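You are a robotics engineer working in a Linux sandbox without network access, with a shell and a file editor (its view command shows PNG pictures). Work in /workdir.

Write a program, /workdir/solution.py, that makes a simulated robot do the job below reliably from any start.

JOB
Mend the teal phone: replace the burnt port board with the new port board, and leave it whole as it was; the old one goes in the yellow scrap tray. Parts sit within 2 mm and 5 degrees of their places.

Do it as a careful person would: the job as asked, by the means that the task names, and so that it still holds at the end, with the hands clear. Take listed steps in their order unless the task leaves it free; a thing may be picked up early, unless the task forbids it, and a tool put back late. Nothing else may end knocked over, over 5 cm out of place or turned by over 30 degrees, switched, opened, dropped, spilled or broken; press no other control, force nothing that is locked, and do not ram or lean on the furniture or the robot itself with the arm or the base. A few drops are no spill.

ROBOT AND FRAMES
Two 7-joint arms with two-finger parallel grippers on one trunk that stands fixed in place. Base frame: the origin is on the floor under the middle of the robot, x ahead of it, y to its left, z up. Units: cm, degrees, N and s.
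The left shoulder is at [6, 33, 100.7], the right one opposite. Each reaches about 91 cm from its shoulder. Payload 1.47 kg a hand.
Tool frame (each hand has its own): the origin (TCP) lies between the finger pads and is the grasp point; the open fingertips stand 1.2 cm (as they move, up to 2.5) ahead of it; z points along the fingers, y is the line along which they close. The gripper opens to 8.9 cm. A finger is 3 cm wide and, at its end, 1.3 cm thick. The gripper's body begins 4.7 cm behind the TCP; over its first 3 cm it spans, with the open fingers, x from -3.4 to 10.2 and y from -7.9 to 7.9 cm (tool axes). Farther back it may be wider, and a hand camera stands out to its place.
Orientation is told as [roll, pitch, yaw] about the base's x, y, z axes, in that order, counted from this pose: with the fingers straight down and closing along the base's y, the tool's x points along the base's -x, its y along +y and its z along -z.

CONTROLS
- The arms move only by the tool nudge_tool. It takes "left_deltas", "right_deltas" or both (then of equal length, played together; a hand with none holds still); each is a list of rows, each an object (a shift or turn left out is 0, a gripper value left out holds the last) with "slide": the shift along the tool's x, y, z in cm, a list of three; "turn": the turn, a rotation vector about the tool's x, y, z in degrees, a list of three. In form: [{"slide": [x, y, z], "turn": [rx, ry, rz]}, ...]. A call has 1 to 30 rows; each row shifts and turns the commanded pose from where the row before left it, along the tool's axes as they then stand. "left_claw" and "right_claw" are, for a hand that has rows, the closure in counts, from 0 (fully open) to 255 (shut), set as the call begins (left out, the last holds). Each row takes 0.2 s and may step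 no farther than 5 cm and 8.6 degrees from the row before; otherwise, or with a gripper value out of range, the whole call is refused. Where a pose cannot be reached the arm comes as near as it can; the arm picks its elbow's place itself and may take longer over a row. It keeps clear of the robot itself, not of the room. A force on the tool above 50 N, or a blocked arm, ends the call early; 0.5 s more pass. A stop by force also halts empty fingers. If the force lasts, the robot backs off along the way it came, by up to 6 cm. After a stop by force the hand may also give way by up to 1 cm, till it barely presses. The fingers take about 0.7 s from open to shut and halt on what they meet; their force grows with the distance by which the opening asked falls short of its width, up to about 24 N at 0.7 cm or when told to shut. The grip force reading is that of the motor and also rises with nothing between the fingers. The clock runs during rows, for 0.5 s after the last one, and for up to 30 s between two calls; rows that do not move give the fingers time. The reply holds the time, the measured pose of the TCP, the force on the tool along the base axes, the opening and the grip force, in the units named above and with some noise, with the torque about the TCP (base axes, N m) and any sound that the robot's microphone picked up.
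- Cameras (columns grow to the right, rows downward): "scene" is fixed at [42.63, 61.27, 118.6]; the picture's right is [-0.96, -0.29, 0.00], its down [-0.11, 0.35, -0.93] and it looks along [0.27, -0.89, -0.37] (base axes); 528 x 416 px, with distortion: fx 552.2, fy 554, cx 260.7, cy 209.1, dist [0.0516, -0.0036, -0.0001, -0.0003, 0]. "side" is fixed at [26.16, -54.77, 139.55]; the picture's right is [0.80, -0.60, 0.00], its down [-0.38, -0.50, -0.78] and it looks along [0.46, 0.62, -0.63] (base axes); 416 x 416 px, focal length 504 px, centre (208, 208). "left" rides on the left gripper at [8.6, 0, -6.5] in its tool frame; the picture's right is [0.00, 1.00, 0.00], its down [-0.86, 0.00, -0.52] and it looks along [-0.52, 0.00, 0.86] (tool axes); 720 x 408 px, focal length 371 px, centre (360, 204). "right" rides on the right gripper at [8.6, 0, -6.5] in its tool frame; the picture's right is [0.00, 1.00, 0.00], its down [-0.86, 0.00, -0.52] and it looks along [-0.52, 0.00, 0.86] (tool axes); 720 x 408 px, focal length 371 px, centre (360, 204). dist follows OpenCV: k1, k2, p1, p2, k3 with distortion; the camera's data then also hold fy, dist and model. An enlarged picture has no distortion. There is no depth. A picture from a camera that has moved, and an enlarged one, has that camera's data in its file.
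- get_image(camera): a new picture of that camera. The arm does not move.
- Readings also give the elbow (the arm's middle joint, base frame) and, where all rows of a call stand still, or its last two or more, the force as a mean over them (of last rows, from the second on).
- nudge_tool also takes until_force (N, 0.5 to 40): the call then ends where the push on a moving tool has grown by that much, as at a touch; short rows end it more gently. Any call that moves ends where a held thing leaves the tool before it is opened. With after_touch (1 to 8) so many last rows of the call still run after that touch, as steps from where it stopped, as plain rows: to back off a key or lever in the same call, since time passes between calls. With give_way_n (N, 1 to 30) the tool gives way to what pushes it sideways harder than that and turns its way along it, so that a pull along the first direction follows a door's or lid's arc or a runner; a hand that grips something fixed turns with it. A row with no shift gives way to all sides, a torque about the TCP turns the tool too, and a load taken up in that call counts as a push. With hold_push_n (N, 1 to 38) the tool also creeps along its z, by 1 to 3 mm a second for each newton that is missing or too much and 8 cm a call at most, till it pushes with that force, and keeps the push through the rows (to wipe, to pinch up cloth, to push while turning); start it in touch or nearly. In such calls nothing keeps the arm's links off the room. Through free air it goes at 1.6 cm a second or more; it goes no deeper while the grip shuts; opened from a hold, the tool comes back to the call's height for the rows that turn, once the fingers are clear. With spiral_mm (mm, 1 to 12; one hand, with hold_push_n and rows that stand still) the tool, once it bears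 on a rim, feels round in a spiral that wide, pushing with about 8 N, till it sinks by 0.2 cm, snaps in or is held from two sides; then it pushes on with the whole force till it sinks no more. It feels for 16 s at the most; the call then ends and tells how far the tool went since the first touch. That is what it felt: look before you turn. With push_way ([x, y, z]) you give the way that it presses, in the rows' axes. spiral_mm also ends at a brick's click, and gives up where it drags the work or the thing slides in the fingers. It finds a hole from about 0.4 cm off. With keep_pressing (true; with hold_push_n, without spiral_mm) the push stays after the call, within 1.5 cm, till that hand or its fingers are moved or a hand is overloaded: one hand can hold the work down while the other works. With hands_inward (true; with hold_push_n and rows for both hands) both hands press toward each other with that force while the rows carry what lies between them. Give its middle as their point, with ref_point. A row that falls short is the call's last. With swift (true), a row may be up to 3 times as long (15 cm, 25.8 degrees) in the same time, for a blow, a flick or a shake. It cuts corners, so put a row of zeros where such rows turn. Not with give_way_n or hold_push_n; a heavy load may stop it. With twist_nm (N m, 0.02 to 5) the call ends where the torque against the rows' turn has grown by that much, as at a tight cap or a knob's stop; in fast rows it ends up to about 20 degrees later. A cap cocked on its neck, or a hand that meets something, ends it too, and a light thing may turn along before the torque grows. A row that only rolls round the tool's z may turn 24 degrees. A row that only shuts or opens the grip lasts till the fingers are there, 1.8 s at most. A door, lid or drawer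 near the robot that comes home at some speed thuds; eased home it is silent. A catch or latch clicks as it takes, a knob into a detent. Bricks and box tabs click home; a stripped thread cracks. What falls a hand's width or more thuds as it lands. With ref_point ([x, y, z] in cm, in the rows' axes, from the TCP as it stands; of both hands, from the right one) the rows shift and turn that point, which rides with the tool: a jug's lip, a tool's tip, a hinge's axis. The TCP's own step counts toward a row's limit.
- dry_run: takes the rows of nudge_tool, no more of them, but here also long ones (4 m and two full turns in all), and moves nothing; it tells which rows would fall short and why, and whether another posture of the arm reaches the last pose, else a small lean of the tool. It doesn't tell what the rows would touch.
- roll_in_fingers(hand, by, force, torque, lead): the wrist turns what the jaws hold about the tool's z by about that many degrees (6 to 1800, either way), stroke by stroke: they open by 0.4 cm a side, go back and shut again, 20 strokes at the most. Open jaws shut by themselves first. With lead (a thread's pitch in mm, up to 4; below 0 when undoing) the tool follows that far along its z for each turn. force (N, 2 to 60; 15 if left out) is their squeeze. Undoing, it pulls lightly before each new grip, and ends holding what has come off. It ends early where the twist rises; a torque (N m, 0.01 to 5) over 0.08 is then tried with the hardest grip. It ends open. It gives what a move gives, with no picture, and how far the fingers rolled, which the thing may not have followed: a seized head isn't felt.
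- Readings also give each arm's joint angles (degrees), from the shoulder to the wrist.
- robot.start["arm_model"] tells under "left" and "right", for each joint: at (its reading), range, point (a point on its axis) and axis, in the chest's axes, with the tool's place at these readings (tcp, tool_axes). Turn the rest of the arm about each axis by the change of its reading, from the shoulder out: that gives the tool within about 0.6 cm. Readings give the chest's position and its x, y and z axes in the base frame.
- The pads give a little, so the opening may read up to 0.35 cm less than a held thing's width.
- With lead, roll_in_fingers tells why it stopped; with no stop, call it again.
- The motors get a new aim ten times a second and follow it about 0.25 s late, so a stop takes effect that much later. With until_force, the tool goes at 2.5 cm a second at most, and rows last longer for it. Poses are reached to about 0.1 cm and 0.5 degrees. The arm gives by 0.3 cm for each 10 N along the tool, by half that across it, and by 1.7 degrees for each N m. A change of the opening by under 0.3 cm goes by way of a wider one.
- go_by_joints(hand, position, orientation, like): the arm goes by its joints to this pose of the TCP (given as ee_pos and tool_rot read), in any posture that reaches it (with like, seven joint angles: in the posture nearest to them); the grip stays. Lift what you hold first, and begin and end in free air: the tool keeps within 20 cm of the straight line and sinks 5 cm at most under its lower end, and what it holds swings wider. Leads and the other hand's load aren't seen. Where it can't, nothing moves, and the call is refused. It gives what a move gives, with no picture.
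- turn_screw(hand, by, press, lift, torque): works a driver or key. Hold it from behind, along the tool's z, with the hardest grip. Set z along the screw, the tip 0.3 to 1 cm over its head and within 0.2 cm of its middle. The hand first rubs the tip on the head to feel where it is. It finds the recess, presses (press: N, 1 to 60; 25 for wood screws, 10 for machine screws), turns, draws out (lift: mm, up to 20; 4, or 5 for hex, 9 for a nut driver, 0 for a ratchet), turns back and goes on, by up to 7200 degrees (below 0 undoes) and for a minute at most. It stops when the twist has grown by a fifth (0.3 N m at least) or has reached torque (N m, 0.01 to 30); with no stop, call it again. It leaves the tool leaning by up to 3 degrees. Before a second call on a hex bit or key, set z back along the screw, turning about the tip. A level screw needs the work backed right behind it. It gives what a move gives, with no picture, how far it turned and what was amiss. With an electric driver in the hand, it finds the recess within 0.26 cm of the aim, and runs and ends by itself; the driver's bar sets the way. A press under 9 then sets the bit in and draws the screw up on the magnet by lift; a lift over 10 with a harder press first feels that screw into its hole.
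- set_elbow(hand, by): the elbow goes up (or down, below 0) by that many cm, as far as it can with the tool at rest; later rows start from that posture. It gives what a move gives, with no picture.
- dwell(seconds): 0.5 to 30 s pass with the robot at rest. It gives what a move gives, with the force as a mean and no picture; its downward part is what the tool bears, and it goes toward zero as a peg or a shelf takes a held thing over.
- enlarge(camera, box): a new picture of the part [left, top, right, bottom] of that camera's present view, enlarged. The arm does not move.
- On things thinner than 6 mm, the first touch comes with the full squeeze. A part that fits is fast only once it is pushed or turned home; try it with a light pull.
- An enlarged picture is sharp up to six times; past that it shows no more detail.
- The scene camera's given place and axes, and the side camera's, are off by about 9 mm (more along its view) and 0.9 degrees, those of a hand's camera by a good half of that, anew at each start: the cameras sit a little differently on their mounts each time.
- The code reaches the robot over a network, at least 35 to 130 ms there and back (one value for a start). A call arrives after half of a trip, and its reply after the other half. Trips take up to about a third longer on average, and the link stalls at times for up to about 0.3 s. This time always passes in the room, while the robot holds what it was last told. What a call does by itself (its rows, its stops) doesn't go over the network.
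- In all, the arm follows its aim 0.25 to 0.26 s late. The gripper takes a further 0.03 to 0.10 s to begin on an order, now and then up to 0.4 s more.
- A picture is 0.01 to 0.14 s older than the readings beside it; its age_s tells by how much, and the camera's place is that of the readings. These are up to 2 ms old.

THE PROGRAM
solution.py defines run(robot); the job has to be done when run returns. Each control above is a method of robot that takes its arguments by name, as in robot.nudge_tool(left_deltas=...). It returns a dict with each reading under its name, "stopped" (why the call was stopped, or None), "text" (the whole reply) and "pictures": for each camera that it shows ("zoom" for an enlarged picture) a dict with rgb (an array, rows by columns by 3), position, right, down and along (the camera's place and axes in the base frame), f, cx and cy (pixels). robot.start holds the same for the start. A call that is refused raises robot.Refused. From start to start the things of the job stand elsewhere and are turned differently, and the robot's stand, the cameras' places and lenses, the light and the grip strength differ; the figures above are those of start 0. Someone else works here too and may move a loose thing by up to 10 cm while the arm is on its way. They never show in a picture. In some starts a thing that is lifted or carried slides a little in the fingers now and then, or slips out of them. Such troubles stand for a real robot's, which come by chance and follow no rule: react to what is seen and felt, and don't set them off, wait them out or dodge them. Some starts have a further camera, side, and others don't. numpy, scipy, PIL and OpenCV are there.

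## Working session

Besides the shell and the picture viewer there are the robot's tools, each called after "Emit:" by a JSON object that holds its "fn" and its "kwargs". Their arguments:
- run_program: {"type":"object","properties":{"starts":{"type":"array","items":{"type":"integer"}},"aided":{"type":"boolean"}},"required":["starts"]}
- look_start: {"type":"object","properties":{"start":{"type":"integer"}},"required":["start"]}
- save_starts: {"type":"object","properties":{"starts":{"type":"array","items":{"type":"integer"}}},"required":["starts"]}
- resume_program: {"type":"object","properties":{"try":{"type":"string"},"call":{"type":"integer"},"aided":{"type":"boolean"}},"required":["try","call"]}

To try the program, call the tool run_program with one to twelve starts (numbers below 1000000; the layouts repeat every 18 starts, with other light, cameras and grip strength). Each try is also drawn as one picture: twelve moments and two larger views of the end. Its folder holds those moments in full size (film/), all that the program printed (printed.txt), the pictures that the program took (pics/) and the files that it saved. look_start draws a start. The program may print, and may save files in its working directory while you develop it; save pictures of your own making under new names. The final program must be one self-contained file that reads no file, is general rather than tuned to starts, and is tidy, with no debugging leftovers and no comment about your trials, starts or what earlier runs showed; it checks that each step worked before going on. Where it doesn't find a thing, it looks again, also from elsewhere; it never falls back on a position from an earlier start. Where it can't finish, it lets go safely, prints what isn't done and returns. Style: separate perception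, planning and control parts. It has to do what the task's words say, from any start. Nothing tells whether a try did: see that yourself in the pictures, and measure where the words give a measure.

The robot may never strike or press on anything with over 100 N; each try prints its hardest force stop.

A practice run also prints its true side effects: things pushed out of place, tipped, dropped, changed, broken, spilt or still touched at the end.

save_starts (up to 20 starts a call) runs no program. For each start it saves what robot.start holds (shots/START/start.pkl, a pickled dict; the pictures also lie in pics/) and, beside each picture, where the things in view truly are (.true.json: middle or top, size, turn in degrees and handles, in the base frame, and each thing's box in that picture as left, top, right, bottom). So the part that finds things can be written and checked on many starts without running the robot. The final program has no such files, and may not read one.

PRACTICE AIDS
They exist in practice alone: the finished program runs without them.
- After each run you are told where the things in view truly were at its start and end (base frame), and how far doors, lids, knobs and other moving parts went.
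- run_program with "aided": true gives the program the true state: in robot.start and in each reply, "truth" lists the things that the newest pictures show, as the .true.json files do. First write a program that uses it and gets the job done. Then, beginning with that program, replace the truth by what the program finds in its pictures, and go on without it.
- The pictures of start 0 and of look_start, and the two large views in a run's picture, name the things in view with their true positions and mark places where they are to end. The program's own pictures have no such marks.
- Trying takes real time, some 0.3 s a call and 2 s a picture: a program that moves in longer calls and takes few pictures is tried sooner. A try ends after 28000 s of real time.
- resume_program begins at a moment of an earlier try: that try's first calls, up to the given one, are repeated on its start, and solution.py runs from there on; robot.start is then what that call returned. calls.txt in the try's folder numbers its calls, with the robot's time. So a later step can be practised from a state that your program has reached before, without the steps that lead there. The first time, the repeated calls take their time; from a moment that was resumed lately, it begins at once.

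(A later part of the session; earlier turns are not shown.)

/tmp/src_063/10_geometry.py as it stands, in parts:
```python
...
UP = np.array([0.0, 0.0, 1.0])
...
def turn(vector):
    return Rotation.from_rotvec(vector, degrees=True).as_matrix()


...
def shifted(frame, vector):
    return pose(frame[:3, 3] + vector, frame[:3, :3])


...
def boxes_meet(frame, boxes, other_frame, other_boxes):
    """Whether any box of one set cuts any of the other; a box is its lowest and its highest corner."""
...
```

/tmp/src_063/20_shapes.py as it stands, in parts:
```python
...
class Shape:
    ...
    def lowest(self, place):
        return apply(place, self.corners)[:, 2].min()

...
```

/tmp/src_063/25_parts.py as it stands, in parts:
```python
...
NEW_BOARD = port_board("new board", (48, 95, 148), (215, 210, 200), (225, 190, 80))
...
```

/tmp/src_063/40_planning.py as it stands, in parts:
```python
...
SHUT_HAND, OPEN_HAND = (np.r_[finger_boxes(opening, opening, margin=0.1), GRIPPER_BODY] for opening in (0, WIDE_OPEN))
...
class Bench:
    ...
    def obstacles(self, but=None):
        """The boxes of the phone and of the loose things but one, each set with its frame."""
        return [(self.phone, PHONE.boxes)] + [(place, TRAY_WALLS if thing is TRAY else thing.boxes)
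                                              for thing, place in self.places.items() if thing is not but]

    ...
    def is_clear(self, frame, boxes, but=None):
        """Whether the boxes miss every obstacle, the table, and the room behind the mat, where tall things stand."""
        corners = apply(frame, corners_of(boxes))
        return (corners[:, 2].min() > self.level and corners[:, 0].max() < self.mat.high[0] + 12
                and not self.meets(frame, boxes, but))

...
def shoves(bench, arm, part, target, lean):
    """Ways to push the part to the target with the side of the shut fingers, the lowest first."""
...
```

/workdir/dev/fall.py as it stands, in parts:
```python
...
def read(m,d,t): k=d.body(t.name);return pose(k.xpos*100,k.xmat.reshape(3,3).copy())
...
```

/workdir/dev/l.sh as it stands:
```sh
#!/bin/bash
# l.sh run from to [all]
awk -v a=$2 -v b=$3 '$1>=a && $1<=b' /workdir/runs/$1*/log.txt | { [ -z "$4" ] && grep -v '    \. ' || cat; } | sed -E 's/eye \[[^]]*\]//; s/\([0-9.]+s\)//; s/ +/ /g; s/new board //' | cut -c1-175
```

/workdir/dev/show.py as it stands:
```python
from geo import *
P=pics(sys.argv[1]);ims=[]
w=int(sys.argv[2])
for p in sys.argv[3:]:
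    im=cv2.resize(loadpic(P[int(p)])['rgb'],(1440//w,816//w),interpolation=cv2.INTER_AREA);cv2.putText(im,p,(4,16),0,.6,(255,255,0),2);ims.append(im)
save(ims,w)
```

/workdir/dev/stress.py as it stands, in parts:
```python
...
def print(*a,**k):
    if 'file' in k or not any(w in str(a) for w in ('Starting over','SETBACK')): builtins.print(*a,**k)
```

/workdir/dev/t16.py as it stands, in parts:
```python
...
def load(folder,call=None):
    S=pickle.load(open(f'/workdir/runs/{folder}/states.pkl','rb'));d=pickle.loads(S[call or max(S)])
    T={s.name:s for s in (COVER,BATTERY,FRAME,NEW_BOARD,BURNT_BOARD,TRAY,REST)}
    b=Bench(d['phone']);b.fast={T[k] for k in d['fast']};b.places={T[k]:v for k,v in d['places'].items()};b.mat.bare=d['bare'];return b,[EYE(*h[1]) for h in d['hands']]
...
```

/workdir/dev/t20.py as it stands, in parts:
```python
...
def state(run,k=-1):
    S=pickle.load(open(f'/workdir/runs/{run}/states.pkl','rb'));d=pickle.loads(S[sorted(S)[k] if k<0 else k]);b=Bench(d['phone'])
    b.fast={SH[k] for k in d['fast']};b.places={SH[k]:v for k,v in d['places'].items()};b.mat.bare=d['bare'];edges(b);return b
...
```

Emit:
{"fn": "run_program", "kwargs": {"starts": [1402,400,401,402,403,404,405,406,407,408,409,410]}}

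```text
start 1402: the program ran to its end; ended at 446 s after 276 calls; force stops 0; side effects: none; picture: runs/063_start1402/film.png
truly, at the start (base frame, cm): new port board middle [60.9, -20.8, 75.6], turned 12.0 degrees; teal back cover middle [63.0, 1.0, 76.8], turned -90.0 degrees; scrap top [75.5, -18.0, 74.6], turned -90.0 degrees; board rest middle [60.9, -20.8, 74.8], turned -78.0 degrees; orange phone middle [59.0, -41.0, 74.6], turned -86.0 degrees; new phone screen middle [74.0, -42.0, 75.6], turned 90.0 degrees; screen rest middle [74.0, -42.0, 74.8], turned -90.0 degrees; yellow scrap tray middle [75.5, -18.0, 75.1], turned -90.0 degrees; screen press middle [62.5, -61.0, 76.5], turned -90.0 degrees
truly, at the end (base frame, cm): new port board middle [63.0, 5.9, 76.6], turned -90.0 degrees; grey speaker frame middle [63.0, 1.0, 76.7], turned -90.0 degrees; orange phone battery middle [63.0, 1.4, 76.8], turned -90.0 degrees; teal back cover middle [63.0, 1.0, 76.8], turned -90.0 degrees; burnt port board middle [75.5, -17.9, 74.8], turned -90.0 degrees; scrap top [75.5, -18.0, 74.6], turned -90.0 degrees; board rest middle [60.9, -20.8, 74.8], turned -78.0 degrees; orange phone middle [59.0, -41.0, 74.6], turned -86.0 degrees; yellow scrap tray middle [75.5, -18.0, 75.1], turned -90.0 degrees; new phone screen middle [74.0, -42.0, 75.6], turned 90.0 degrees; screen rest middle [74.0, -42.0, 74.8], turned -90.0 degrees
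92 SETBACK in advance the part slipped out of the fingers
Starting over with the battery: the part slipped out of the fingers.
The phone is whole again with its new port board, and the burnt one is in the scrap tray.
446 END real 496 cpu 26

start 400: the program ran to its end; ended at 421 s after 253 calls; force stops 0; side effects: none; picture: runs/063_start400/film.png
truly, at the start (base frame, cm): new port board middle [66.8, 0.6, 75.6], turned -7.0 degrees; teal back cover middle [68.0, 16.0, 76.8], turned -90.0 degrees; scrap top [77.8, 17.9, 74.6], turned 98.0 degrees; orange phone middle [64.0, -26.0, 74.6], turned -86.0 degrees; board rest middle [66.8, 0.6, 74.8], turned -97.0 degrees
truly, at the end (base frame, cm): new port board middle [68.0, 21.0, 76.6], turned -90.0 degrees; teal back cover middle [68.0, 16.0, 76.8], turned -90.0 degrees; burnt port board middle [77.8, 17.9, 74.8], turned -82.0 degrees; scrap top [77.8, 17.9, 74.6], turned 98.0 degrees; board rest middle [66.8, 0.6, 74.8], turned -97.0 degrees; yellow scrap tray middle [77.8, 17.9, 75.1], turned 98.0 degrees; screen press middle [67.5, -46.0, 76.5], turned -90.0 degrees; orange phone middle [64.0, -26.0, 74.6], turned -86.0 degrees
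111 SETBACK in advance the part slipped out of the fingers
Starting over with the battery: the part slipped out of the fingers.
The phone is whole again with its new port board, and the burnt one is in the scrap tray.
421 END real 490 cpu 34

start 401: the program ran to its end; ended at 361 s after 229 calls; force stops 0; side effects: none; picture: runs/063_start401/film.png
truly, at the start (base frame, cm): new port board middle [62.2, -13.7, 75.6], turned 25.0 degrees; teal back cover middle [68.0, 6.0, 76.8], turned -90.0 degrees; scrap top [72.7, -10.1, 74.6], turned 97.0 degrees; board rest middle [62.2, -13.7, 74.8], turned -65.0 degrees
truly, at the end (base frame, cm): new port board middle [68.0, 10.9, 76.6], turned -90.0 degrees; teal back cover middle [68.0, 6.0, 76.8], turned -90.0 degrees; burnt port board middle [72.7, -10.0, 74.8], turned -128.0 degrees; scrap top [72.7, -10.1, 74.6], turned 97.0 degrees; orange phone middle [64.0, -36.0, 74.6], turned -86.0 degrees; board rest middle [62.2, -13.7, 74.8], turned -65.0 degrees; yellow scrap tray middle [72.7, -10.1, 75.1], turned 97.0 degrees
The phone is whole again with its new port board, and the burnt one is in the scrap tray.
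361 END real 393 cpu 20

start 402: the program ran to its end; ended at 414 s after 248 calls; force stops 0; side effects: none; picture: runs/063_start402/film.png
truly, at the start (base frame, cm): new port board middle [61.0, -20.4, 75.6], turned 23.0 degrees; teal back cover middle [68.0, 1.0, 76.8], turned -90.0 degrees; scrap top [74.6, -12.2, 74.6], turned -158.0 degrees; board rest middle [61.0, -20.4, 74.8], turned -67.0 degrees
truly, at the end (base frame, cm): new port board middle [68.0, 6.0, 76.6], turned -90.0 degrees; teal back cover middle [68.0, 1.0, 76.8], turned -90.0 degrees; burnt port board middle [74.7, -12.1, 74.8], turned -69.0 degrees; scrap top [74.6, -12.2, 74.6], turned -158.0 degrees; board rest middle [61.0, -20.4, 74.8], turned -67.0 degrees; yellow scrap tray middle [74.6, -12.2, 75.1], turned -158.0 degrees; orange phone middle [64.0, -41.0, 74.6], turned -86.0 degrees; new phone screen middle [79.0, -42.0, 75.6], turned 90.0 degrees; screen rest middle [79.0, -42.0, 74.8], turned -90.0 degrees
The phone is whole again with its new port board, and the burnt one is in the scrap tray.
414 END real 444 cpu 23

start 403: the program ran to its end; ended at 1321 s after 676 calls; force stops 0; side effects: none; picture: runs/063_start403/film.png
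truly, at the start (base frame, cm): new port board middle [65.5, -31.4, 75.6], turned -12.0 degrees; teal back cover middle [58.0, -4.0, 76.8], turned -90.0 degrees; scrap top [65.2, -18.1, 74.6], turned 34.0 degrees; orange phone middle [54.0, -46.0, 74.6], turned -86.0 degrees; board rest middle [65.5, -31.4, 74.8], turned -102.0 degrees; yellow scrap tray middle [65.2, -18.1, 75.1], turned 34.0 degrees
truly, at the end (base frame, cm): new port board middle [58.0, 1.0, 76.6], turned -91.0 degrees; grey speaker frame middle [58.0, -4.0, 76.7], turned -90.0 degrees; orange phone battery middle [58.0, -3.6, 76.8], turned -90.0 degrees; teal back cover middle [58.0, -4.0, 76.8], turned -90.0 degrees; burnt port board middle [65.6, -18.6, 74.8], turned -96.0 degrees; scrap top [65.5, -18.7, 74.6], turned 38.0 degrees; yellow scrap tray middle [65.5, -18.7, 75.1], turned 38.0 degrees; board rest middle [65.5, -31.4, 74.8], turned -102.0 degrees; orange phone middle [54.0, -46.0, 74.6], turned -86.0 degrees; new phone screen middle [69.0, -47.0, 75.6], turned 90.0 degrees; screen rest middle [69.0, -47.0, 74.8], turned -90.0 degrees; phone leaflet middle [89.6, -2.9, 87.3], turned -90.0 degrees
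123 SETBACK in advance the part slipped out of the fingers
Starting over with the frame: the part slipped out of the fingers.
238 SETBACK in advance the part slipped out of the fingers
Starting over with the new board: the part slipped out of the fingers.
466 SETBACK in advance the new board is no longer where it was
Starting over with the new board: the new board is no longer where it was.
The phone is whole again with its new port board, and the burnt one is in the scrap tray.
1320 END real 1283 cpu 367

start 404: the program ran to its end; ended at 434 s after 272 calls; force stops 0; side effects: none; picture: runs/063_start404/film.png
truly, at the start (base frame, cm): new port board middle [52.8, -11.1, 75.6], turned 21.0 degrees; teal back cover middle [58.0, 1.0, 76.8], turned -90.0 degrees; scrap top [70.5, -18.0, 74.6], turned -90.0 degrees; board rest middle [52.8, -11.1, 74.8], turned -69.0 degrees; orange phone middle [54.0, -41.0, 74.6], turned -86.0 degrees
truly, at the end (base frame, cm): new port board middle [58.0, 5.9, 76.6], turned -90.0 degrees; grey speaker frame middle [58.0, 1.0, 76.7], turned -90.0 degrees; orange phone battery middle [58.0, 1.4, 76.8], turned -90.0 degrees; teal back cover middle [58.0, 1.0, 76.8], turned -90.0 degrees; burnt port board middle [70.7, -18.0, 74.8], turned -90.0 degrees; scrap top [70.5, -18.0, 74.6], turned -90.0 degrees; board rest middle [52.8, -11.1, 74.8], turned -69.0 degrees; yellow scrap tray middle [70.5, -18.0, 75.1], turned -90.0 degrees; orange phone middle [54.0, -41.0, 74.6], turned -86.0 degrees; new phone screen middle [69.0, -42.0, 75.6], turned 90.0 degrees; screen rest middle [69.0, -42.0, 74.8], turned -90.0 degrees
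The phone is whole again with its new port board, and the burnt one is in the scrap tray.
434 END real 483 cpu 22

start 405: the program ran to its end; ended at 560 s after 343 calls; force stops 0; side effects: none; picture: runs/063_start405/film.png
truly, at the start (base frame, cm): new port board middle [70.3, -5.2, 75.6], turned 23.0 degrees; teal back cover middle [63.0, 1.0, 76.8], turned -90.0 degrees; scrap top [75.5, -18.0, 74.6], turned -90.0 degrees; yellow scrap tray middle [75.5, -18.0, 75.1], turned -90.0 degrees; orange phone middle [59.0, -41.0, 74.6], turned -86.0 degrees; board rest middle [70.3, -5.2, 74.8], turned -67.0 degrees; new phone screen middle [74.0, -42.0, 75.6], turned 90.0 degrees; screen rest middle [74.0, -42.0, 74.8], turned -90.0 degrees; screen carton middle [95.0, -30.0, 77.0], turned -88.0 degrees; phone leaflet middle [94.9, 1.0, 87.3], turned -90.0 degrees
truly, at the end (base frame, cm): new port board middle [63.0, 6.0, 76.6], turned -90.0 degrees; grey speaker frame middle [63.0, 1.0, 76.7], turned -90.0 degrees; teal back cover middle [63.0, 1.0, 76.8], turned -90.0 degrees; burnt port board middle [75.5, -18.0, 74.8], turned -90.0 degrees; scrap top [75.5, -18.0, 74.6], turned -90.0 degrees; orange phone middle [59.0, -41.0, 74.6], turned -86.0 degrees; yellow scrap tray middle [75.5, -18.0, 75.1], turned -90.0 degrees; board rest middle [70.3, -5.2, 74.8], turned -67.0 degrees; new phone screen middle [74.0, -42.0, 75.6], turned 90.0 degrees; screen rest middle [74.0, -42.0, 74.8], turned -90.0 degrees
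336 SETBACK in advance the part slipped out of the fingers
Starting over with the battery: the part slipped out of the fingers.
The phone is whole again with its new port board, and the burnt one is in the scrap tray.
560 END real 561 cpu 42

start 406: the program ran to its end; ended at 468 s after 281 calls; force stops 0; side effects: none; picture: runs/063_start406/film.png
truly, at the start (base frame, cm): new port board middle [77.1, -13.0, 75.6], turned -21.0 degrees; teal back cover middle [68.0, 6.0, 76.8], turned -90.0 degrees; scrap top [74.4, 18.3, 74.6], turned -52.0 degrees; orange phone middle [64.0, -36.0, 74.6], turned -86.0 degrees; yellow scrap tray middle [74.4, 18.3, 75.1], turned -52.0 degrees; board rest middle [77.1, -13.0, 74.8], turned -111.0 degrees
truly, at the end (base frame, cm): new port board middle [68.0, 11.0, 76.6], turned -90.0 degrees; teal back cover middle [68.0, 6.0, 76.8], turned -90.0 degrees; burnt port board middle [74.5, 18.4, 74.8], turned -97.0 degrees; scrap top [74.4, 18.3, 74.6], turned -52.0 degrees; yellow scrap tray middle [74.4, 18.3, 75.1], turned -52.0 degrees; orange phone middle [64.0, -36.0, 74.6], turned -86.0 degrees
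The phone is whole again with its new port board, and the burnt one is in the scrap tray.
468 END real 490 cpu 35

start 407: the program ran to its end; ended at 790 s after 482 calls; force stops 0; side effects: none; picture: runs/063_start407/film.png
truly, at the start (base frame, cm): new port board middle [64.6, -17.3, 75.6], turned -9.0 degrees; teal back cover middle [58.0, 11.0, 76.8], turned -90.0 degrees; scrap top [66.6, 11.5, 74.6], turned 10.0 degrees; board rest middle [64.6, -17.3, 74.8], turned -99.0 degrees; orange phone middle [54.0, -31.0, 74.6], turned -86.0 degrees; yellow scrap tray middle [66.6, 11.5, 75.1], turned 10.0 degrees; new phone screen middle [69.0, -32.0, 75.6], turned 90.0 degrees; screen rest middle [69.0, -32.0, 74.8], turned -90.0 degrees
truly, at the end (base frame, cm): new port board middle [58.0, 16.0, 76.6], turned -91.0 degrees; grey speaker frame middle [58.0, 11.0, 76.7], turned -90.0 degrees; teal back cover middle [58.0, 11.0, 76.8], turned -90.0 degrees; burnt port board middle [66.6, 11.5, 74.8], turned -80.0 degrees; scrap top [66.7, 11.5, 74.6], turned 10.0 degrees; yellow scrap tray middle [66.7, 11.5, 75.1], turned 10.0 degrees; orange phone middle [54.0, -31.0, 74.6], turned -86.0 degrees; screen press middle [57.5, -51.0, 76.5], turned -90.0 degrees; phone leaflet middle [89.6, 12.8, 87.3], turned -90.0 degrees
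126 SETBACK in advance the part slipped out of the fingers
Starting over with the frame: the part slipped out of the fingers.
459 SETBACK in advance the left hand fell short
Starting over with the burnt board: the left hand fell short.
The phone is whole again with its new port board, and the burnt one is in the scrap tray.
790 END real 734 cpu 71

start 408: the program ran to its end; ended at 419 s after 268 calls; force stops 0; side effects: none; picture: runs/063_start408/film.png
truly, at the start (base frame, cm): new port board middle [50.4, -12.7, 75.6], turned -1.0 degrees; teal back cover middle [58.0, 1.0, 76.8], turned -90.0 degrees; scrap top [64.1, -18.0, 74.6], turned -8.0 degrees; orange phone middle [54.0, -41.0, 74.6], turned -86.0 degrees; yellow scrap tray middle [64.1, -18.0, 75.1], turned -8.0 degrees; new phone screen middle [69.0, -42.0, 75.6], turned 90.0 degrees; board rest middle [50.4, -12.7, 74.8], turned -91.0 degrees; screen rest middle [69.0, -42.0, 74.8], turned -90.0 degrees; screen press middle [57.5, -61.0, 76.5], turned -90.0 degrees
truly, at the end (base frame, cm): new port board middle [58.0, 5.9, 76.6], turned -90.0 degrees; grey speaker frame middle [58.0, 1.0, 76.7], turned -90.0 degrees; orange phone battery middle [58.0, 1.4, 76.8], turned -90.0 degrees; teal back cover middle [58.0, 1.0, 76.8], turned -90.0 degrees; burnt port board middle [63.9, -18.0, 74.8], turned -98.0 degrees; scrap top [64.1, -18.0, 74.6], turned -8.0 degrees; orange phone middle [54.0, -41.0, 74.6], turned -86.0 degrees; screen press middle [57.5, -61.0, 76.5], turned -90.0 degrees; board rest middle [50.4, -12.7, 74.8], turned -91.0 degrees; phone leaflet middle [89.3, 4.0, 87.3], turned -90.0 degrees; new phone screen middle [69.0, -42.0, 75.6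], turned 90.0 degrees
The phone is whole again with its new port board, and the burnt one is in the scrap tray.
419 END real 474 cpu 24

start 409: the program ran to its end; ended at 450 s after 271 calls; force stops 0; side effects: none; picture: runs/063_start409/film.png
truly, at the start (base frame, cm): new port board middle [70.3, -13.1, 75.6], turned -39.0 degrees; teal back cover middle [68.0, 11.0, 76.8], turned -90.0 degrees; scrap top [80.5, -8.0, 74.6], turned -90.0 degrees; orange phone middle [64.0, -31.0, 74.6], turned -86.0 degrees; board rest middle [70.3, -13.1, 74.8], turned -129.0 degrees
truly, at the end (base frame, cm): new port board middle [68.0, 16.0, 76.6], turned -90.0 degrees; grey speaker frame middle [68.0, 11.0, 76.7], turned -90.0 degrees; teal back cover middle [68.0, 11.0, 76.8], turned -90.0 degrees; burnt port board middle [80.5, -8.2, 74.8], turned -90.0 degrees; scrap top [80.4, -8.3, 74.6], turned -90.0 degrees; orange phone middle [64.0, -31.0, 74.6], turned -86.0 degrees; board rest middle [70.3, -13.1, 74.8], turned -129.0 degrees; new phone screen middle [79.0, -32.0, 75.6], turned 90.0 degrees; screen rest middle [79.0, -32.0, 74.8], turned -90.0 degrees; yellow scrap tray middle [80.4, -8.3, 75.1], turned -90.0 degrees; screen press middle [67.5, -51.0, 76.5], turned -90.0 degrees
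The phone is whole again with its new port board, and the burnt one is in the scrap tray.
450 END real 478 cpu 29

start 410: the program ran to its end; ended at 359 s after 239 calls; force stops 0; side effects: none; picture: runs/063_start410/film.png
truly, at the start (base frame, cm): new port board middle [59.0, -26.9, 75.6], turned -17.0 degrees; teal back cover middle [58.0, -4.0, 76.8], turned -90.0 degrees; scrap top [67.8, -3.8, 74.6], turned 142.0 degrees; board rest middle [59.0, -26.9, 74.8], turned -107.0 degrees; orange phone middle [54.0, -46.0, 74.6], turned -86.0 degrees; yellow scrap tray middle [67.8, -3.8, 75.1], turned 142.0 degrees; new phone screen middle [69.0, -47.0, 75.6], turned 90.0 degrees; screen rest middle [69.0, -47.0, 74.8], turned -90.0 degrees
truly, at the end (base frame, cm): new port board middle [58.0, 1.0, 76.6], turned -90.0 degrees; teal back cover middle [58.0, -4.0, 76.8], turned -90.0 degrees; burnt port board middle [67.8, -3.7, 74.8], turned -83.0 degrees; scrap top [67.8, -3.8, 74.6], turned 142.0 degrees; board rest middle [59.0, -26.9, 74.8], turned -107.0 degrees; yellow scrap tray middle [67.8, -3.8, 75.1], turned 142.0 degrees; orange phone middle [54.0, -46.0, 74.6], turned -86.0 degrees; new phone screen middle [69.0, -47.0, 75.6], turned 90.0 degrees; screen rest middle [69.0, -47.0, 74.8], turned -90.0 degrees; phone leaflet middle [89.5, -2.4, 87.3], turned -90.0 degrees
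92 SETBACK in advance the part slipped out of the fingers
Starting over with the battery: the part slipped out of the fingers.
The phone is whole again with its new port board, and the burnt one is in the scrap tray.
359 END real 422 cpu 19
```

```bash
cd /workdir; dev/l.sh 063_start403 230 1130 | grep -v -e 'identify scrap' -e 'identify burnt' | cut -c1-165 | head -120
```

```text
 238.2 c150 p43 SETBACK in advance the part slipped out of the fingers
 251.0 c161 p48 scan 1 0.60 [ 60.32 -13.72 74.64] y0.0 t180.0 
 260.6 c167 p51 identify q0.79 [ 60.38 -13.74 74.91] y173.5 t163.3 
 269.1 c173 p54 identify cover q0.88 [67.08 -2.94 74.18] y-89.9 t0.0 
 277.4 c179 p57 plan_move InSeat drag new board left [ 60.71 -13.3 77.87] y-53.1 t150.0 -> [ 62.09 -12.7 77.87] y-53.1 t150.0 
 313.5 c183 p59 plan_move InSeat drag new board left [ 60.71 -13.3 77.87] y-53.1 t150.0 -> [ 62.09 -12.7 77.87] y-53.1 t150.0 
 347.5 c184 p59 go_to right (34, 42, 103, 90) 
 349.3 c185 p59 go_to left (52, 20, 100, 90) 
 353.1 c187 p60 identify cover q0.88 [66.63 -3.34 73.5 ] y-89.7 t0.0 
 378.9 c203 p68 calibrate_eye cover n9 q0.89 [67.08 -2.97 74.17] y-90.0 t0.0 
 388.9 c209 p71 identify q0.79 [ 60.42 -13.77 74.83] y-5.3 t163.3 
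 388.9 c209 p71 plan_move InSeat drag new board left [ 61.65 -12.4 77.8 ] y-52.6 t150.0 -> [ 62.31 -12.27 78.17] y-29.0 t150.9 
 401.4 c211 p72 fit q0.83 [-0.04 -0. 0.46] 
 421.1 c225 p77 scan 1 0.22 [ 60.64 -13.61 74.64] y0.0 t180.0 
 431.6 c231 p80 identify q0.82 [ 60.86 -13.62 75.14] y166.6 t115.5 
 444.4 c237 p83 plan_move InSeat shove new board left [ 57.63 -15.93 78.11] y-147.6 t165.0 -> [ 60.13 -14.37 78.11] y-147.6 t165.0 
 456.0 c241 p85 plan_move InSeat shove new board left [ 57.63 -15.93 78.11] y-147.6 t165.0 -> [ 60.13 -14.37 78.11] y-147.6 t165.0 
 466.1 c243 p86 fit q0.34 [-0.12 -0.37 -0.82] 
 466.1 c243 p86 SETBACK in advance the is no longer where it was
 474.6 c250 p89 identify q0.66 [ 60.85 -13.6 75.11] y166.7 t116.5 
 474.6 c250 p89 plan_move InSeat drag new board left [ 59.63 -13.98 78.07] y76.1 t165.0 -> [ 56.21 -17.63 78.07] y76.1 t165.0 
 492.5 c254 p91 plan_move InSeat drag new board left [ 59.63 -13.98 78.07] y76.1 t165.0 -> [ 56.21 -17.63 78.07] y76.1 t165.0 
 507.9 c256 p92 fit q0.77 [-0.07 -0.04 -0.27] 
 529.8 c270 p97 scan 2 0.74 [ 60.66 -13.56 74.64] y150.0 t180.0 | 0.15 [59.51 -8.04 74.64] y0.0 t180.0 
 540.5 c276 p100 identify q0.80 [ 60.6 -13.7 74.9] y-28.3 t160.9 
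 551.7 c282 p103 plan_move InSeat shove new board right [ 62.51 -10.28 77.65] y60.0 t180.0 -> [ 60.48 -13.81 77.65] y60.0 t180.0 
 566.9 c286 p105 plan_move InSeat shove new board right [ 62.51 -10.28 77.65] y60.0 t180.0 -> [ 60.48 -13.81 77.65] y60.0 t180.0 
 578.1 c287 p105 go_to left (34, 42, 103, 90) 
 580.5 c288 p105 go_to right (52, 20, 100, 90) 
 589.5 c294 p108 identify q0.78 [ 60.59 -13.72 74.94] y-28.2 t161.2 
 589.5 c294 p108 plan_move InSeat shove new board right [ 62.49 -10.3 77.68] y60.2 t180.0 -> [ 60.47 -13.83 77.68] y60.2 t180.0 
 594.0 c296 p109 fit q0.83 [-0.01 -0.13 0.14] 
 616.5 c310 p114 scan 1 0.53 [ 60.46 -14.23 74.64] y150.0 t180.0 
 626.0 c316 p117 identify q0.86 [ 60.42 -14.39 74.68] y150.5 t180.0 
 634.7 c322 p120 plan_move InSeat shove new board right [ 63.19 -11.54 77. ] y60.5 t180.0 -> [ 62.2 -13.28 77. ] y60.5 t180.0 
 643.0 c326 p122 plan_move InSeat shove new board right [ 63.19 -11.54 77. ] y60.5 t180.0 -> [ 62.2 -13.28 77. ] y60.5 t180.0 
 649.9 c328 p123 fit q0.70 [-0.02 -0.05 0. ] 
 671.3 c342 p128 scan 1 0.47 [ 60.14 -14.78 74.64] y150.0 t180.0 
 680.8 c348 p131 identify q0.78 [ 60.25 -14.65 74.75] y149.2 t176.8 
 689.3 c354 p134 plan_move InSeat shove new board right [ 56.75 -16.58 77.02] y14.2 t180.0 -> [ 58.69 -16.09 77.02] y14.2 t180.0 
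 697.7 c358 p136 plan_move InSeat shove new board right [ 56.75 -16.58 77.02] y14.2 t180.0 -> [ 58.69 -16.09 77.02] y14.2 t180.0 
 704.1 c360 p137 fit q0.83 [ 0.01 -0.02 -0.06] 
 725.9 c374 p142 scan 1 0.47 [ 60.55 -14.28 74.64] y150.0 t180.0 
 735.2 c380 p145 identify q0.80 [ 60.44 -14.45 74.68] y148.8 t176.6 
 743.6 c386 p148 plan_move InSeat shove new board right [ 63.31 -11.68 76.93] y58.8 t180.0 -> [ 62.27 -13.39 76.93] y58.8 t180.0 
 753.1 c390 p150 plan_move InSeat shove new board right [ 63.31 -11.68 76.93] y58.8 t180.0 -> [ 62.27 -13.39 76.93] y58.8 t180.0 
 760.1 c392 p151 fit q0.83 [-0.02 -0.03 -0.36] 
 781.5 c406 p156 scan 1 0.51 [ 60.36 -14.58 74.64] y150.0 t180.0 
 790.9 c412 p159 identify q0.86 [ 60.4 -14.48 74.66] y149.3 t180.0 
 799.5 c418 p162 plan_move InSeat shove new board right [ 63.22 -11.68 76.98] y59.3 t180.0 -> [ 62.2 -13.4 76.98] y59.3 t180.0 
 835.1 c422 p164 plan_move InSeat shove new board right [ 63.22 -11.68 76.98] y59.3 t180.0 -> [ 62.2 -13.4 76.98] y59.3 t180.0 
 868.2 c424 p165 fit q0.77 [-0.02 -0.07 -0.02] 
 890.1 c438 p170 scan 1 0.46 [ 60.33 -14.62 74.64] y150.0 t180.0 
 899.5 c444 p173 identify q0.82 [ 60.37 -14.54 74.62] y149.4 t180.0 
 908.1 c450 p176 plan_move InSeat shove new board right [ 63.2 -11.73 76.94] y59.4 t180.0 -> [ 62.18 -13.45 76.94] y59.4 t180.0 
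 943.7 c454 p178 plan_move InSeat shove new board right [ 63.2 -11.73 76.94] y59.4 t180.0 -> [ 62.18 -13.45 76.94] y59.4 t180.0 
 976.7 c456 p179 fit q0.81 [-0.03 -0.04 -0. ] 
 998.1 c470 p184 scan 1 0.48 [ 59.38 -15.83 74.64] y150.0 t180.0 
1007.4 c476 p187 identify q0.79 [ 59.48 -15.78 74.68] y145.3 t176.9 
1015.9 c482 p190 plan_move InSeat drag new board right [ 58.26 -16.15 77.13] y10.3 t180.0 -> [ 56.27 -19.03 77.13] y10.3 t180.0 
1026.5 c486 p192 plan_move InSeat drag new board right [ 58.26 -16.15 77.13] y10.3 t180.0 -> [ 56.27 -19.03 77.13] y10.3 t180.0 
1032.9 c488 p193 fit q0.73 [ 0.02 -0.02 -0.08] 
1055.7 c502 p198 scan 3 0.44 [ 57.72 -18.65 74.64] y150.0 t180.0 | 0.14 [59.33 -8.75 75.84] y0.0 t180.0 | 0.13 [59.33 -6.68 74.64] y0.0 t180.0 
1065.3 c508 p201 identify q0.78 [ 57.72 -18.62 74.69] y145.2 t176.9 
1073.8 c514 p204 identify frame q0.91 [ 54.01 -26.98 74.18] y0.0 t0.0 
1082.2 c520 p207 plan_move InSeat NoneType right w1.6 cost 73 tool [ 56.17 -20.65 76.83] yaw -123 lean [ 50. -37.] -> [ 53.83 -19.85 76.32] y-130.0 t75.0 
1090.2 c524 p209 plan_move InSeat NoneType right w1.6 cost 73 tool [ 56.17 -20.65 76.83] yaw -123 lean [ 50. -37.] -> [ 51.91 -17.8 76.32] y-155.0 t75.0 
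1096.7 c526 p210 fit q0.77 [-0.03 -0.02 -0.11] 
1129.2 c547 p213 identify q0.84 [ 51.45 -16.64 74.21] y-157.2 t0.0 
1129.2 c547 p213 plan_move InSeat InSeat right w1.6 cost 2 tool [ 51.45 -16.64 76.78] yaw -247 lean [-0. 0.] -> [57.98 0.98 76.36] y-89.9 t0.0 
```

```bash
cd /workdir; dev/l.sh 063_start407 300 560 | cut -c1-170 | head -60; grep SHORT runs/063_start407/log.txt | cut -c1-900
```

```text
 310.9 c187 p67 scan frame 3 0.36 [55.43 23.46 74.17] y-75.0 t0.0 | 0.15 [44.56 9.69 75.37] y-105.0 t0.0 | 0.14 [57.6 10.41 76.32] y-90.0 t0.0 
 319.4 c193 p70 identify frame q0.87 [55.02 23.37 75.07] y-76.9 t9.0 
 319.4 c193 p70 plan_move frame Aside shove frame left [51.63 16.09 77.48] y-121.9 t180.0 -> [55.56 22.42 77.48] y-121.9 t180.0 
 329.0 c197 p72 plan_move frame Aside shove frame left [51.63 16.09 77.48] y-121.9 t180.0 -> [55.56 22.42 77.48] y-121.9 t180.0 
 337.4 c199 p73 fit frame q0.74 [-0.02 0.01 0.02] 
 355.9 c207 p75 scan frame 5 0.45 [58.72 24.96 74.17] y-75.0 t0.0 | 0.28 [43.5 35.83 74.17] y90.0 t0.0 | 0.22 [44.95 27.13 76.32] y90.0 t0.0 
 364.7 c213 p78 identify frame q0.83 [59.1 24.88 74.66] y-78.3 t7.4 
 372.9 c219 p81 identify cover q0.95 [67.06 24.08 74.17] y-90.0 t0.0 
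 372.9 c219 p81 plan_move frame Aside drag frame left [59.13 24.9 77.7 ] y11.6 t180.0 -> [60.23 28.22 77.7 ] y11.6 t180.0 
 380.3 c223 p83 plan_move frame Aside drag frame left [59.13 24.9 77.7 ] y11.6 t180.0 -> [60.23 28.22 77.7 ] y11.6 t180.0 
 383.4 c225 p84 fit frame q0.85 [-0. -0.04 -0.06] 
 397.1 c233 p86 scan frame 4 0.48 [59.47 26.03 74.17] y-75.0 t0.0 | 0.21 [45.71 26.76 75.37] y90.0 t0.0 | 0.20 [58.03 14.44 76.32] y-90.0 t0.0 
 405.7 c239 p89 identify frame q0.85 [59.35 25.86 74.52] y-75.7 t8.0 
 413.9 c245 p92 identify cover q0.89 [67.07 24.08 74.17] y-90.1 t0.0 
 413.9 c245 p92 plan_move frame Aside shove frame left [54.95 24.74 76.7 ] y14.3 t180.0 -> [58.8 25.72 76.7 ] y14.3 t180.0 
 420.6 c249 p94 plan_move frame Aside shove frame left [54.95 24.74 76.7 ] y14.3 t180.0 -> [58.8 25.72 76.7 ] y14.3 t180.0 
 423.7 c251 p95 fit frame q0.90 [-0.02 -0.02 -0.08] 
 437.2 c259 p97 scan frame 4 0.44 [62.01 26. 74.17] y-90.0 t0.0 | 0.22 [58.39 13.68 76.32] y-90.0 t0.0 | 0.17 [43.9 26. 74.17] y90.0 t0.0 
 445.8 c265 p100 identify frame q0.83 [61.67 26.13 74.19] y-84.1 t0.0 
 453.9 c271 p103 identify cover q0.95 [67.55 24.07 74.16] y-86.5 t0.0 
 453.9 c271 p103 advance DONE frame Aside 
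 458.7 c274 p104 SHORT clock: 458.7 | left_ee_pos: [65.47, 6.97, 87.93] | left_tool_rot: [-1.5, 18.4, -108.5] | left_wrist_force: [0.3, -0.1, -0.4] | left_torque: [0.01, 
 458.7 c274 p104 SETBACK in advance the left hand fell short
 459.5 c275 p104 SHORT clock: 459.5 | left_ee_pos: [65.58, 7.11, 88.46] | left_tool_rot: [-1.5, 18.4, -108.6] | left_wrist_force: [-0.1, 0.7, 0.3] | left_torque: [0.01, 0
 465.7 c277 p104 go_to left (52, 20, 100, 90) 
 473.6 c283 p107 identify scrap tray q0.69 [66.59 11.51 74.14] y9.6 t0.0 
 473.6 c283 p107 plan_move burnt board InTray InTray left w1.6 cost 2 tool [58.01 15.99 78.89] yaw 180 lean [0. 0.] -> [66.59 11.51 74.57] y-80.4 t0.0 
 485.3 c293 p108 fit scrap tray q0.69 [-0.16 0.02 -0.01] 
 499.6 c303 p111 identify burnt board q0.76 [66.58 11.49 74.61] y-80.4 t0.0 
 499.6 c303 p111 advance DONE burnt board InTray 
 509.3 c309 p114 identify q0.84 [ 64.62 -17.31 75.4 ] y-9.6 t0.0 
 509.3 c309 p114 plan_move InSeat InSeat right w1.6 cost 9 tool [ 64.63 -17.28 78.13] yaw -100 lean [ 7. -1.] -> [58.01 15.99 76.32] y-90.0 t0.0 
 517.2 c311 p114 go_to left (34, 42, 103, 90) 
 519.5 c312 p114 go_to right (52, 20, 100, 90) 
 524.0 c314 p115 identify battery q0.88 [67.15 2.38 74.93] y-90.6 t2.6 
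 547.3 c330 p123 calibrate_eye battery n9 q0.93 [67.04 2.01 74.18] y-90.0 t0.0 
 557.5 c336 p126 identify q0.84 [ 64.64 -17.33 75.37] y-9.3 t0.0 
 557.5 c336 p126 plan_move InSeat InSeat right w1.6 cost 9 tool [ 64.64 -17.3 78.1 ] yaw -99 lean [ 7. -1.] -> [58.01 15.99 76.32] y-90.0 t0.0 
 458.7 c274 p104 SHORT clock: 458.7 | left_ee_pos: [65.47, 6.97, 87.93] | left_tool_rot: [-1.5, 18.4, -108.5] | left_wrist_force: [0.3, -0.1, -0.4] | left_torque: [0.01, 0.0, 0.01] | left_gripper_width: 8.85 | left_gripper_force: 0.1 | left_joint angles: [175.4, -75.0, -92.5, 62.0, -89.4, 107.4, 126.7] | left_elbow: [34.66, 30.23, 108.42] | left hand out of reach, approached as far as the arm can: row 8 (row 8: joint 1 at its end (1 is at the shoulder); short by 0.9 cm and 5.0 degrees) | right_ee_pos: [34.0, -42.0, 103.0] | right_tool_rot: [-0.1, 0.1, -89.8] | right_wrist_force: [0.0, -0.3, 0.1] | right_torque: [-0.02, -0.01, 0.0] | right_gripper_width: 8.87 | right_gripper_force: 0.1 | right_joint angles: [-16.2, -36.6, -1.3, 138.8, -0.7, 77.9, [175.4, -75.0, -92.5, 62.0, -89.4, 107.4, 126.7] [-16.2, -36.6, -1.3, 138.8, -0.7, 77.9, -107.2]
 459.5 c275 p104 SHORT clock: 459.5 | left_ee_pos: [65.58, 7.11, 88.46] | left_tool_rot: [-1.5, 18.4, -108.6] | left_wrist_force: [-0.1, 0.7, 0.3] | left_torque: [0.01, 0.01, 0.0] | left_gripper_width: 8.85 | left_gripper_force: 0.1 | left_joint angles: [175.6, -74.5, -92.4, 61.4, -89.2, 107.7, 126.1] | left_elbow: [34.76, 30.18, 108.42] | left hand out of reach, approached as far as the arm can: row 1 (row 1: joint 1 at its end (1 is at the shoulder); short by 0.5 cm and 0.0 degrees) | right_ee_pos: [33.99, -42.01, 102.99] | right_tool_rot: [-0.1, 0.1, -89.8] | right_wrist_force: [0.4, 0.1, -0.4] | right_torque: [-0.01, -0.01, -0.02] | right_gripper_width: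 8.87 | right_gripper_force: 0.1 | right_joint angles: [-16.2, -36.6, -1.3, 138.8, -0.8, 7 [175.6, -74.5, -92.4, 61.4, -89.2, 107.7, 126.1] [-16.2, -36.6, -1.3, 138.8, -0.8, 77.9, -107.2]
```

```bash
cd /workdir; dev/l.sh 063_start403 643 668 all | head -12; dev/l.sh 063_start403 760 775 all | head; dev/l.sh 063_start403 976 992 all | head; cd dev; python show.py 063_start403 3 50 51 80 116 123 158 165 187 201; grep -n "def save" -A6 geo.py
```

```text
 643.0 c325 p121 . r 5 [57.07, 2.5, 101.23] [-0.3, 22.1, 179.9] F [-0.4, 0.9, 0.6] w 8.88 0.0 
 643.0 c326 p122 plan_move InSeat shove new board right [ 63.19 -11.54 77. ] y60.5 t180.0 -> [ 62.2 -13.28 77. ] y60.5 t180.0 
 649.9 c327 p122 . r 13 [63.25, -11.45, 80.71] [0.0, 0.4, -119.7] F [0.6, -0.1, -0.2] w 8.88 0.0 
 649.9 c328 p123 fit q0.70 [-0.02 -0.05 0. ] 
 652.0 c329 p123 . r 4 [63.24, -11.45, 80.73] [0.1, 0.4, -119.7] F [-0.3, -0.1, 0.7] w 0.0 23.0 
 655.1 c330 p123 . r 13 [63.31, -11.51, 77.06] [0.1, 0.4, -119.7] F [0.5, 0.6, -0.1] w 0.0 22.4 
 657.3 c331 p123 . r 8 [62.32, -13.15, 77.09] [0.1, 0.4, -119.7] F [0.9, -0.4, 0.1] w 0.0 22.5 
 659.1 c332 p123 . r 6 [62.13, -13.16, 81.89] [0.1, 0.4, -119.7] F [-0.4, -0.3, 0.6] w 0.0 22.5 
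 661.5 c333 p123 . r 9 [65.76, -18.91, 84.73] [0.0, -7.9, -75.1] F [0.1, -0.6, 0.7] w 8.87 0.1 
 664.4 c335 p124 . r 11 [62.89, -23.09, 82.86] [-0.1, 22.1, -119.8] F [0.6, -1.2, -0.1] w 8.87 0.1 
 667.3 c337 p125 . r 11 [64.88, -18.61, 84.67] [0.1, -7.9, -164.9] F [-0.2, 0.1, 0.7] w 8.87 0.0 
 667.3 c338 p126 identify burnt board q0.78 [ 65.55 -18.41 74.63] y-97.9 t0.0 
 760.1 c391 p150 . r 12 [63.48, -11.45, 81.04] [-0.3, 0.2, -121.3] F [1.1, -0.5, 0.0] w 8.88 0.1 
 760.1 c392 p151 fit q0.83 [-0.02 -0.03 -0.36] 
 762.2 c393 p151 . r 4 [63.47, -11.44, 81.04] [-0.2, 0.2, -121.3] F [0.7, 0.6, 0.9] w 0.0 19.4 
 765.4 c394 p151 . r 13 [63.47, -11.49, 77.11] [-0.3, 0.2, -121.3] F [0.1, 0.3, 0.7] w 0.0 19.7 
 767.5 c395 p151 . r 8 [62.39, -13.32, 77.07] [-0.2, 0.2, -121.3] F [-0.1, -1.6, -0.8] w 0.0 19.4 
 769.3 c396 p151 . r 6 [62.29, -13.27, 81.87] [-0.2, 0.2, -121.3] F [-0.5, 0.4, -0.2] w 0.0 19.3 
 771.7 c397 p151 . r 9 [65.87, -19.15, 84.85] [0.4, -8.0, -75.3] F [0.4, -0.2, 0.4] w 8.87 0.1 
 774.6 c399 p152 . r 11 [62.84, -23.01, 82.98] [-0.2, 22.1, -120.3] F [0.7, 0.1, 0.3] w 8.87 0.1 
 976.7 c455 p178 . r 12 [63.18, -11.79, 80.62] [-0.1, 0.1, -121.0] F [-0.1, -0.3, 0.8] w 8.89 0.1 
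 976.7 c456 p179 fit q0.81 [-0.03 -0.04 -0. ] 
 978.9 c457 p179 . r 4 [63.18, -11.78, 80.63] [-0.1, 0.1, -120.6] F [-0.7, -0.1, -0.3] w 0.01 22.9 
 982.0 c458 p179 . r 13 [63.33, -11.83, 76.83] [-0.1, 0.0, -120.5] F [-0.1, 0.3, -0.8] w 0.01 22.9 
 984.2 c459 p179 . r 8 [62.35, -13.5, 76.85] [-0.1, 0.1, -120.6] F [0.5, 0.4, 0.0] w 0.01 22.9 
 986.0 c460 p179 . r 6 [62.28, -13.64, 81.75] [-0.1, 0.1, -120.6] F [0.0, 0.7, -0.9] w 0.01 22.9 
 988.4 c461 p179 . r 9 [66.01, -19.32, 84.32] [-0.1, -7.9, -75.1] F [0.9, 0.5, 0.0] w 8.86 0.0 
 991.3 c463 p180 . r 11 [62.92, -23.37, 82.65] [-0.2, 21.9, -119.9] F [0.1, 0.4, 0.0] w 8.86 0.1 
13:def save(ims,cols,name='a'):
14-    ims=list(ims)+[ims[0]*0]*(-len(ims)%cols)
15-    cv2.imwrite(f'/workdir/pics/{name}.png',np.vstack([np.hstack(ims[i:i+cols]) for i in range(0,len(ims),cols)])[:,:,::-1])
16-def dims(shape,pairs,span=.12):
17-    "refit each block's faces; pairs = (view, place)"
18-    rows=[]
19-    for v,place in pairs:
```

View /workdir/pics/a.png

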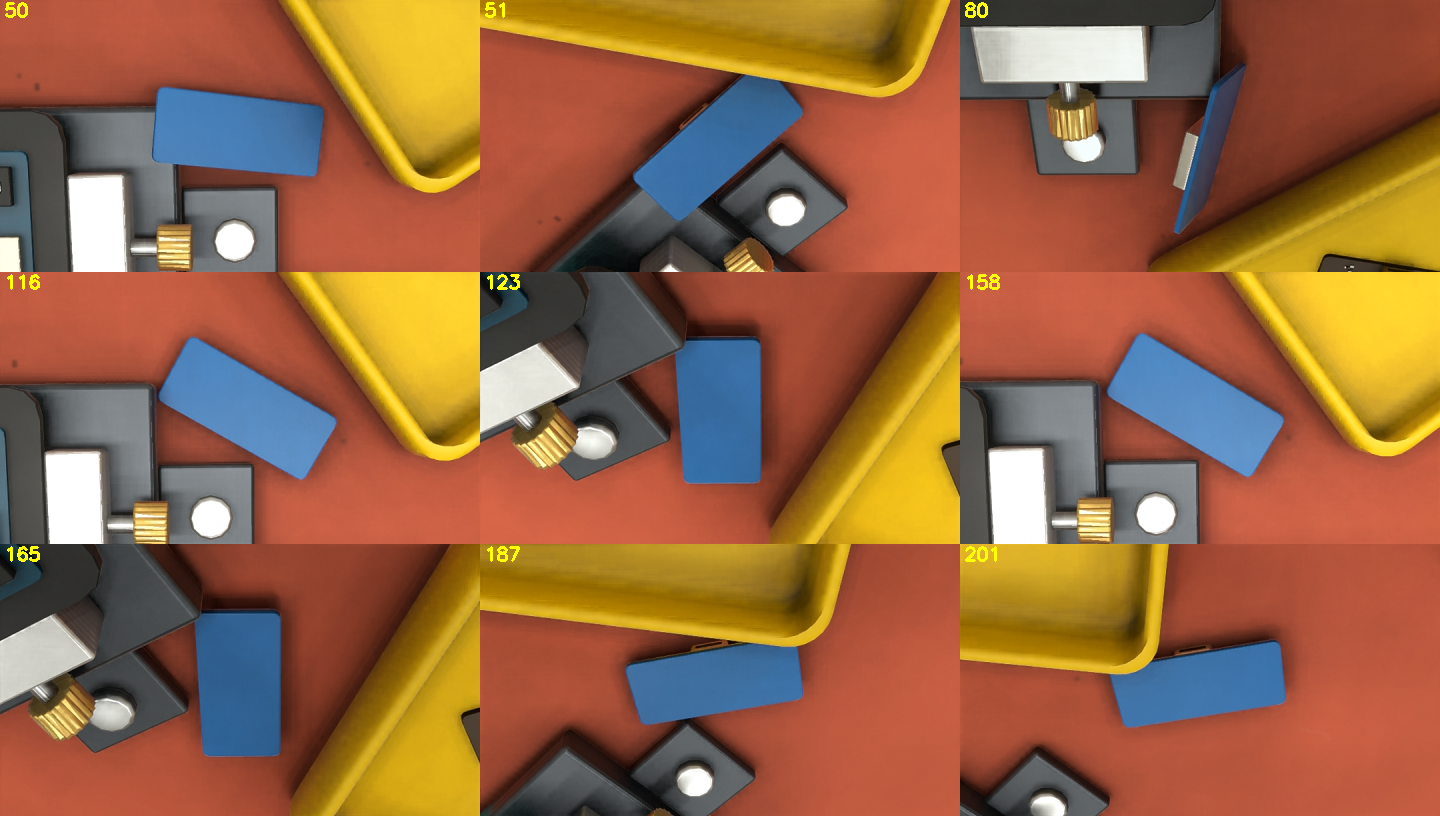

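```bash
cd /workdir/dev; cat t20.py | head -40; sed -n 1,12p geo.py
```

```text
import sys;args=sys.argv[1:];sys.argv=['x'];__name__='x';exec(open('/workdir/dev/plan.py').read())
SH={s.name:s for s in (COVER,BATTERY,FRAME,NEW_BOARD,BURNT_BOARD,TRAY,REST)}
def state(run,k=-1):
    S=pickle.load(open(f'/workdir/runs/{run}/states.pkl','rb'));d=pickle.loads(S[sorted(S)[k] if k<0 else k]);b=Bench(d['phone'])
    b.fast={SH[k] for k in d['fast']};b.places={SH[k]:v for k,v in d['places'].items()};b.mat.bare=d['bare'];edges(b);return b
def top(b,p,m,title,s=24):
    im=np.full((600,600,3),255,'u1');c=p.centre(b.places[p])
    px=lambda P:np.c_[300-(P[:,1]-c[1])*s,300-(P[:,0]-c[0])*s].astype('i4')
    def bx(f,B,col):
        for k in B: cv2.polylines(im,[cv2.convexHull(px(apply(f,corners_of([k]))))],True,col,1)
    for f,B in b.obstacles(p): bx(f,B,(120,120,120))
    bx(b.places[p],p.boxes,(0,0,255));p=m.thing if m else p
    if isinstance(m,Push):
        bx(m.target,p.boxes,(0,200,0))
        for t in (m.start,m.end): bx(t,SHUT_HAND[[0,2]],(255,0,0))
    elif m: bx(b.places[p]@inverse(m.grip.in_hand),finger_boxes(m.grip.width,m.grip.width+1)[[0,2]],(255,0,0))
    cv2.putText(im,title,(4,14),0,.45,(0,0,0));im[-1]=0;im[:,-1]=0;return im
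def case(n):
    if n==209:
        b=state('055_start209');b.note(NEW_BOARD,flat(62.04,3.8,74.26,-5.2));return b,InSeat(b,NEW_BOARD)
    b=state('055_start212');b.note(BURNT_BOARD,flat(62.84,.11,74.2,-31.3)@BURNT_BOARD.side_up(True));return b,InTray(b,BURNT_BOARD)
if args==['show']:
    ims=[]
    for n in (209,212):
        b,g=case(n);t=time.time();m=plan_move(b,{a:0 for a in A},g);print(n,type(m),time.time()-t);ims.append(top(b,g.part,m,str(n)))
    save(ims,2)
import json,glob,sys,pickle,time
for f in sorted(glob.glob('/workdir/src/[1-4]*.py')): exec(open(f).read())
np.set_printoptions(suppress=True,precision=3,linewidth=170)
def loadpic(f):
    p=json.load(open(f[:-4]+'.json'));p={k:(np.array(v) if isinstance(v,list) else v) for k,v in p.items()}
    p['rgb']=cv2.imread(f)[:,:,::-1].copy();return p
def pics(run): return [None]+[f for f in sorted(glob.glob(f'/workdir/runs/{run}/pics/*.png')) if '/000_' not in f]
def draw(v,shape,place,span=.1):
    e=find_edges(v,shape,place,span);im=np.ascontiguousarray(v.rgb.astype('u1'))
    px=v.project(place,shape.points[e.index])[0];g=edge_gaps(e,shape,place)[0]
    for p,f,d in zip(px,e.found,g): cv2.circle(im,(int(p[0]*16),int(p[1]*16)),24,(0,255,0) if f and abs(d)<.03 else ((255,255,0) if f else (255,0,255)),-1,cv2.LINE_AA,4)
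    return im
```

```bash
cd /workdir/dev; cat > t21.py <<'E'
import sys;sys.argv=['x','no'];exec(open('t20.py').read())
b=state('063_start403',322);p=NEW_BOARD
print(b.level,b.places[p],p.lowest(b.places[p]),{k.name:v[:3,3] for k,v in b.places.items()})
pl=b.places[p];target=shifted(pl,turn(UP*240.5)@(1.5,0,0))
for m in itertools.islice(shoves(b,A[1],p,target,0),14):
    stops=m.start, shifted(m.start,(m.end-m.start)[:3,3]/2), m.end
    print(m.start[:3,3],[ (b.is_clear(t,SHUT_HAND,p),[i for i,o in enumerate(b.obstacles(p)) if boxes_meet(t,SHUT_HAND,*o)]) for t in stops])
E
python t21.py
```

```text
Traceback (most recent call last):
  File "/workdir/dev/t21.py", line 2, in <module>
    b=state('063_start403',322);p=NEW_BOARD
  File "<string>", line 4, in state
KeyError: 322
```

```bash
cd /workdir/dev; python -c "
import pickle;print(sorted(pickle.load(open('/workdir/runs/063_start403/states.pkl','rb'))))"; sed -i "s/b=state('063_start403',322);p=NEW_BOARD/b=state('063_start403',332);p=NEW_BOARD;b.note(p,flat(60.42,-14.39,74.25,150.5+180)@p.side_up(True))/" t21.py; python t21.py
```

```text
[24, 38, 44, 59, 65, 76, 109, 115, 130, 136, 151, 209, 215, 244, 260, 294, 300, 332, 364, 396, 428, 460, 492, 541, 566, 572, 597, 603, 627, 633, 656, 662]
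74.20699355116963 [[  0.87   -0.492   0.     60.42 ]
 [ -0.492  -0.87    0.    -14.39 ]
 [  0.      0.     -1.     74.68 ]
 [  0.      0.      0.      1.   ]] 74.25 {'burnt board': array([ 65.536, -18.417,  74.652]), 'cover': array([67.078, -2.945, 74.207]), 'battery': array([57.946, 11.979, 74.26 ]), 'frame': array([ 54.03 , -26.982,  74.27 ]), 'scrap tray': array([ 65.413, -18.513,  74.207]), 'new board': array([ 60.42, -14.39,  74.68]), 'board rest': array([ 65.513, -31.34 ,  74.23 ])}
[ 62.316 -11.039  76.8  ] [(False, [0]), (False, [0]), (False, [0])]
[ 62.316 -11.039  76.8  ] [(False, [0]), (False, [0]), (False, [0])]
[ 62.316 -11.039  77.   ] [(False, [0]), (False, [0]), (False, [0])]
[ 62.316 -11.039  77.   ] [(False, [0]), (False, [0]), (False, [0])]
[ 61.445 -10.547  76.8  ] [(False, [0]), (False, [0]), (False, [0])]
[ 61.445 -10.547  76.8  ] [(False, [0]), (False, [0]), (False, [0])]
[ 61.445 -10.547  77.   ] [(False, [0]), (False, [0]), (False, [0])]
[ 61.445 -10.547  77.   ] [(False, [0]), (False, [0]), (False, [0])]
[ 63.186 -11.532  76.8  ] [(True, []), (False, [5]), (False, [5])]
[ 63.186 -11.532  76.8  ] [(True, []), (False, [5]), (False, [5])]
[ 63.186 -11.532  77.   ] [(True, []), (True, []), (True, [])]
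[ 63.186 -11.532  77.   ] [(True, []), (True, []), (True, [])]
```

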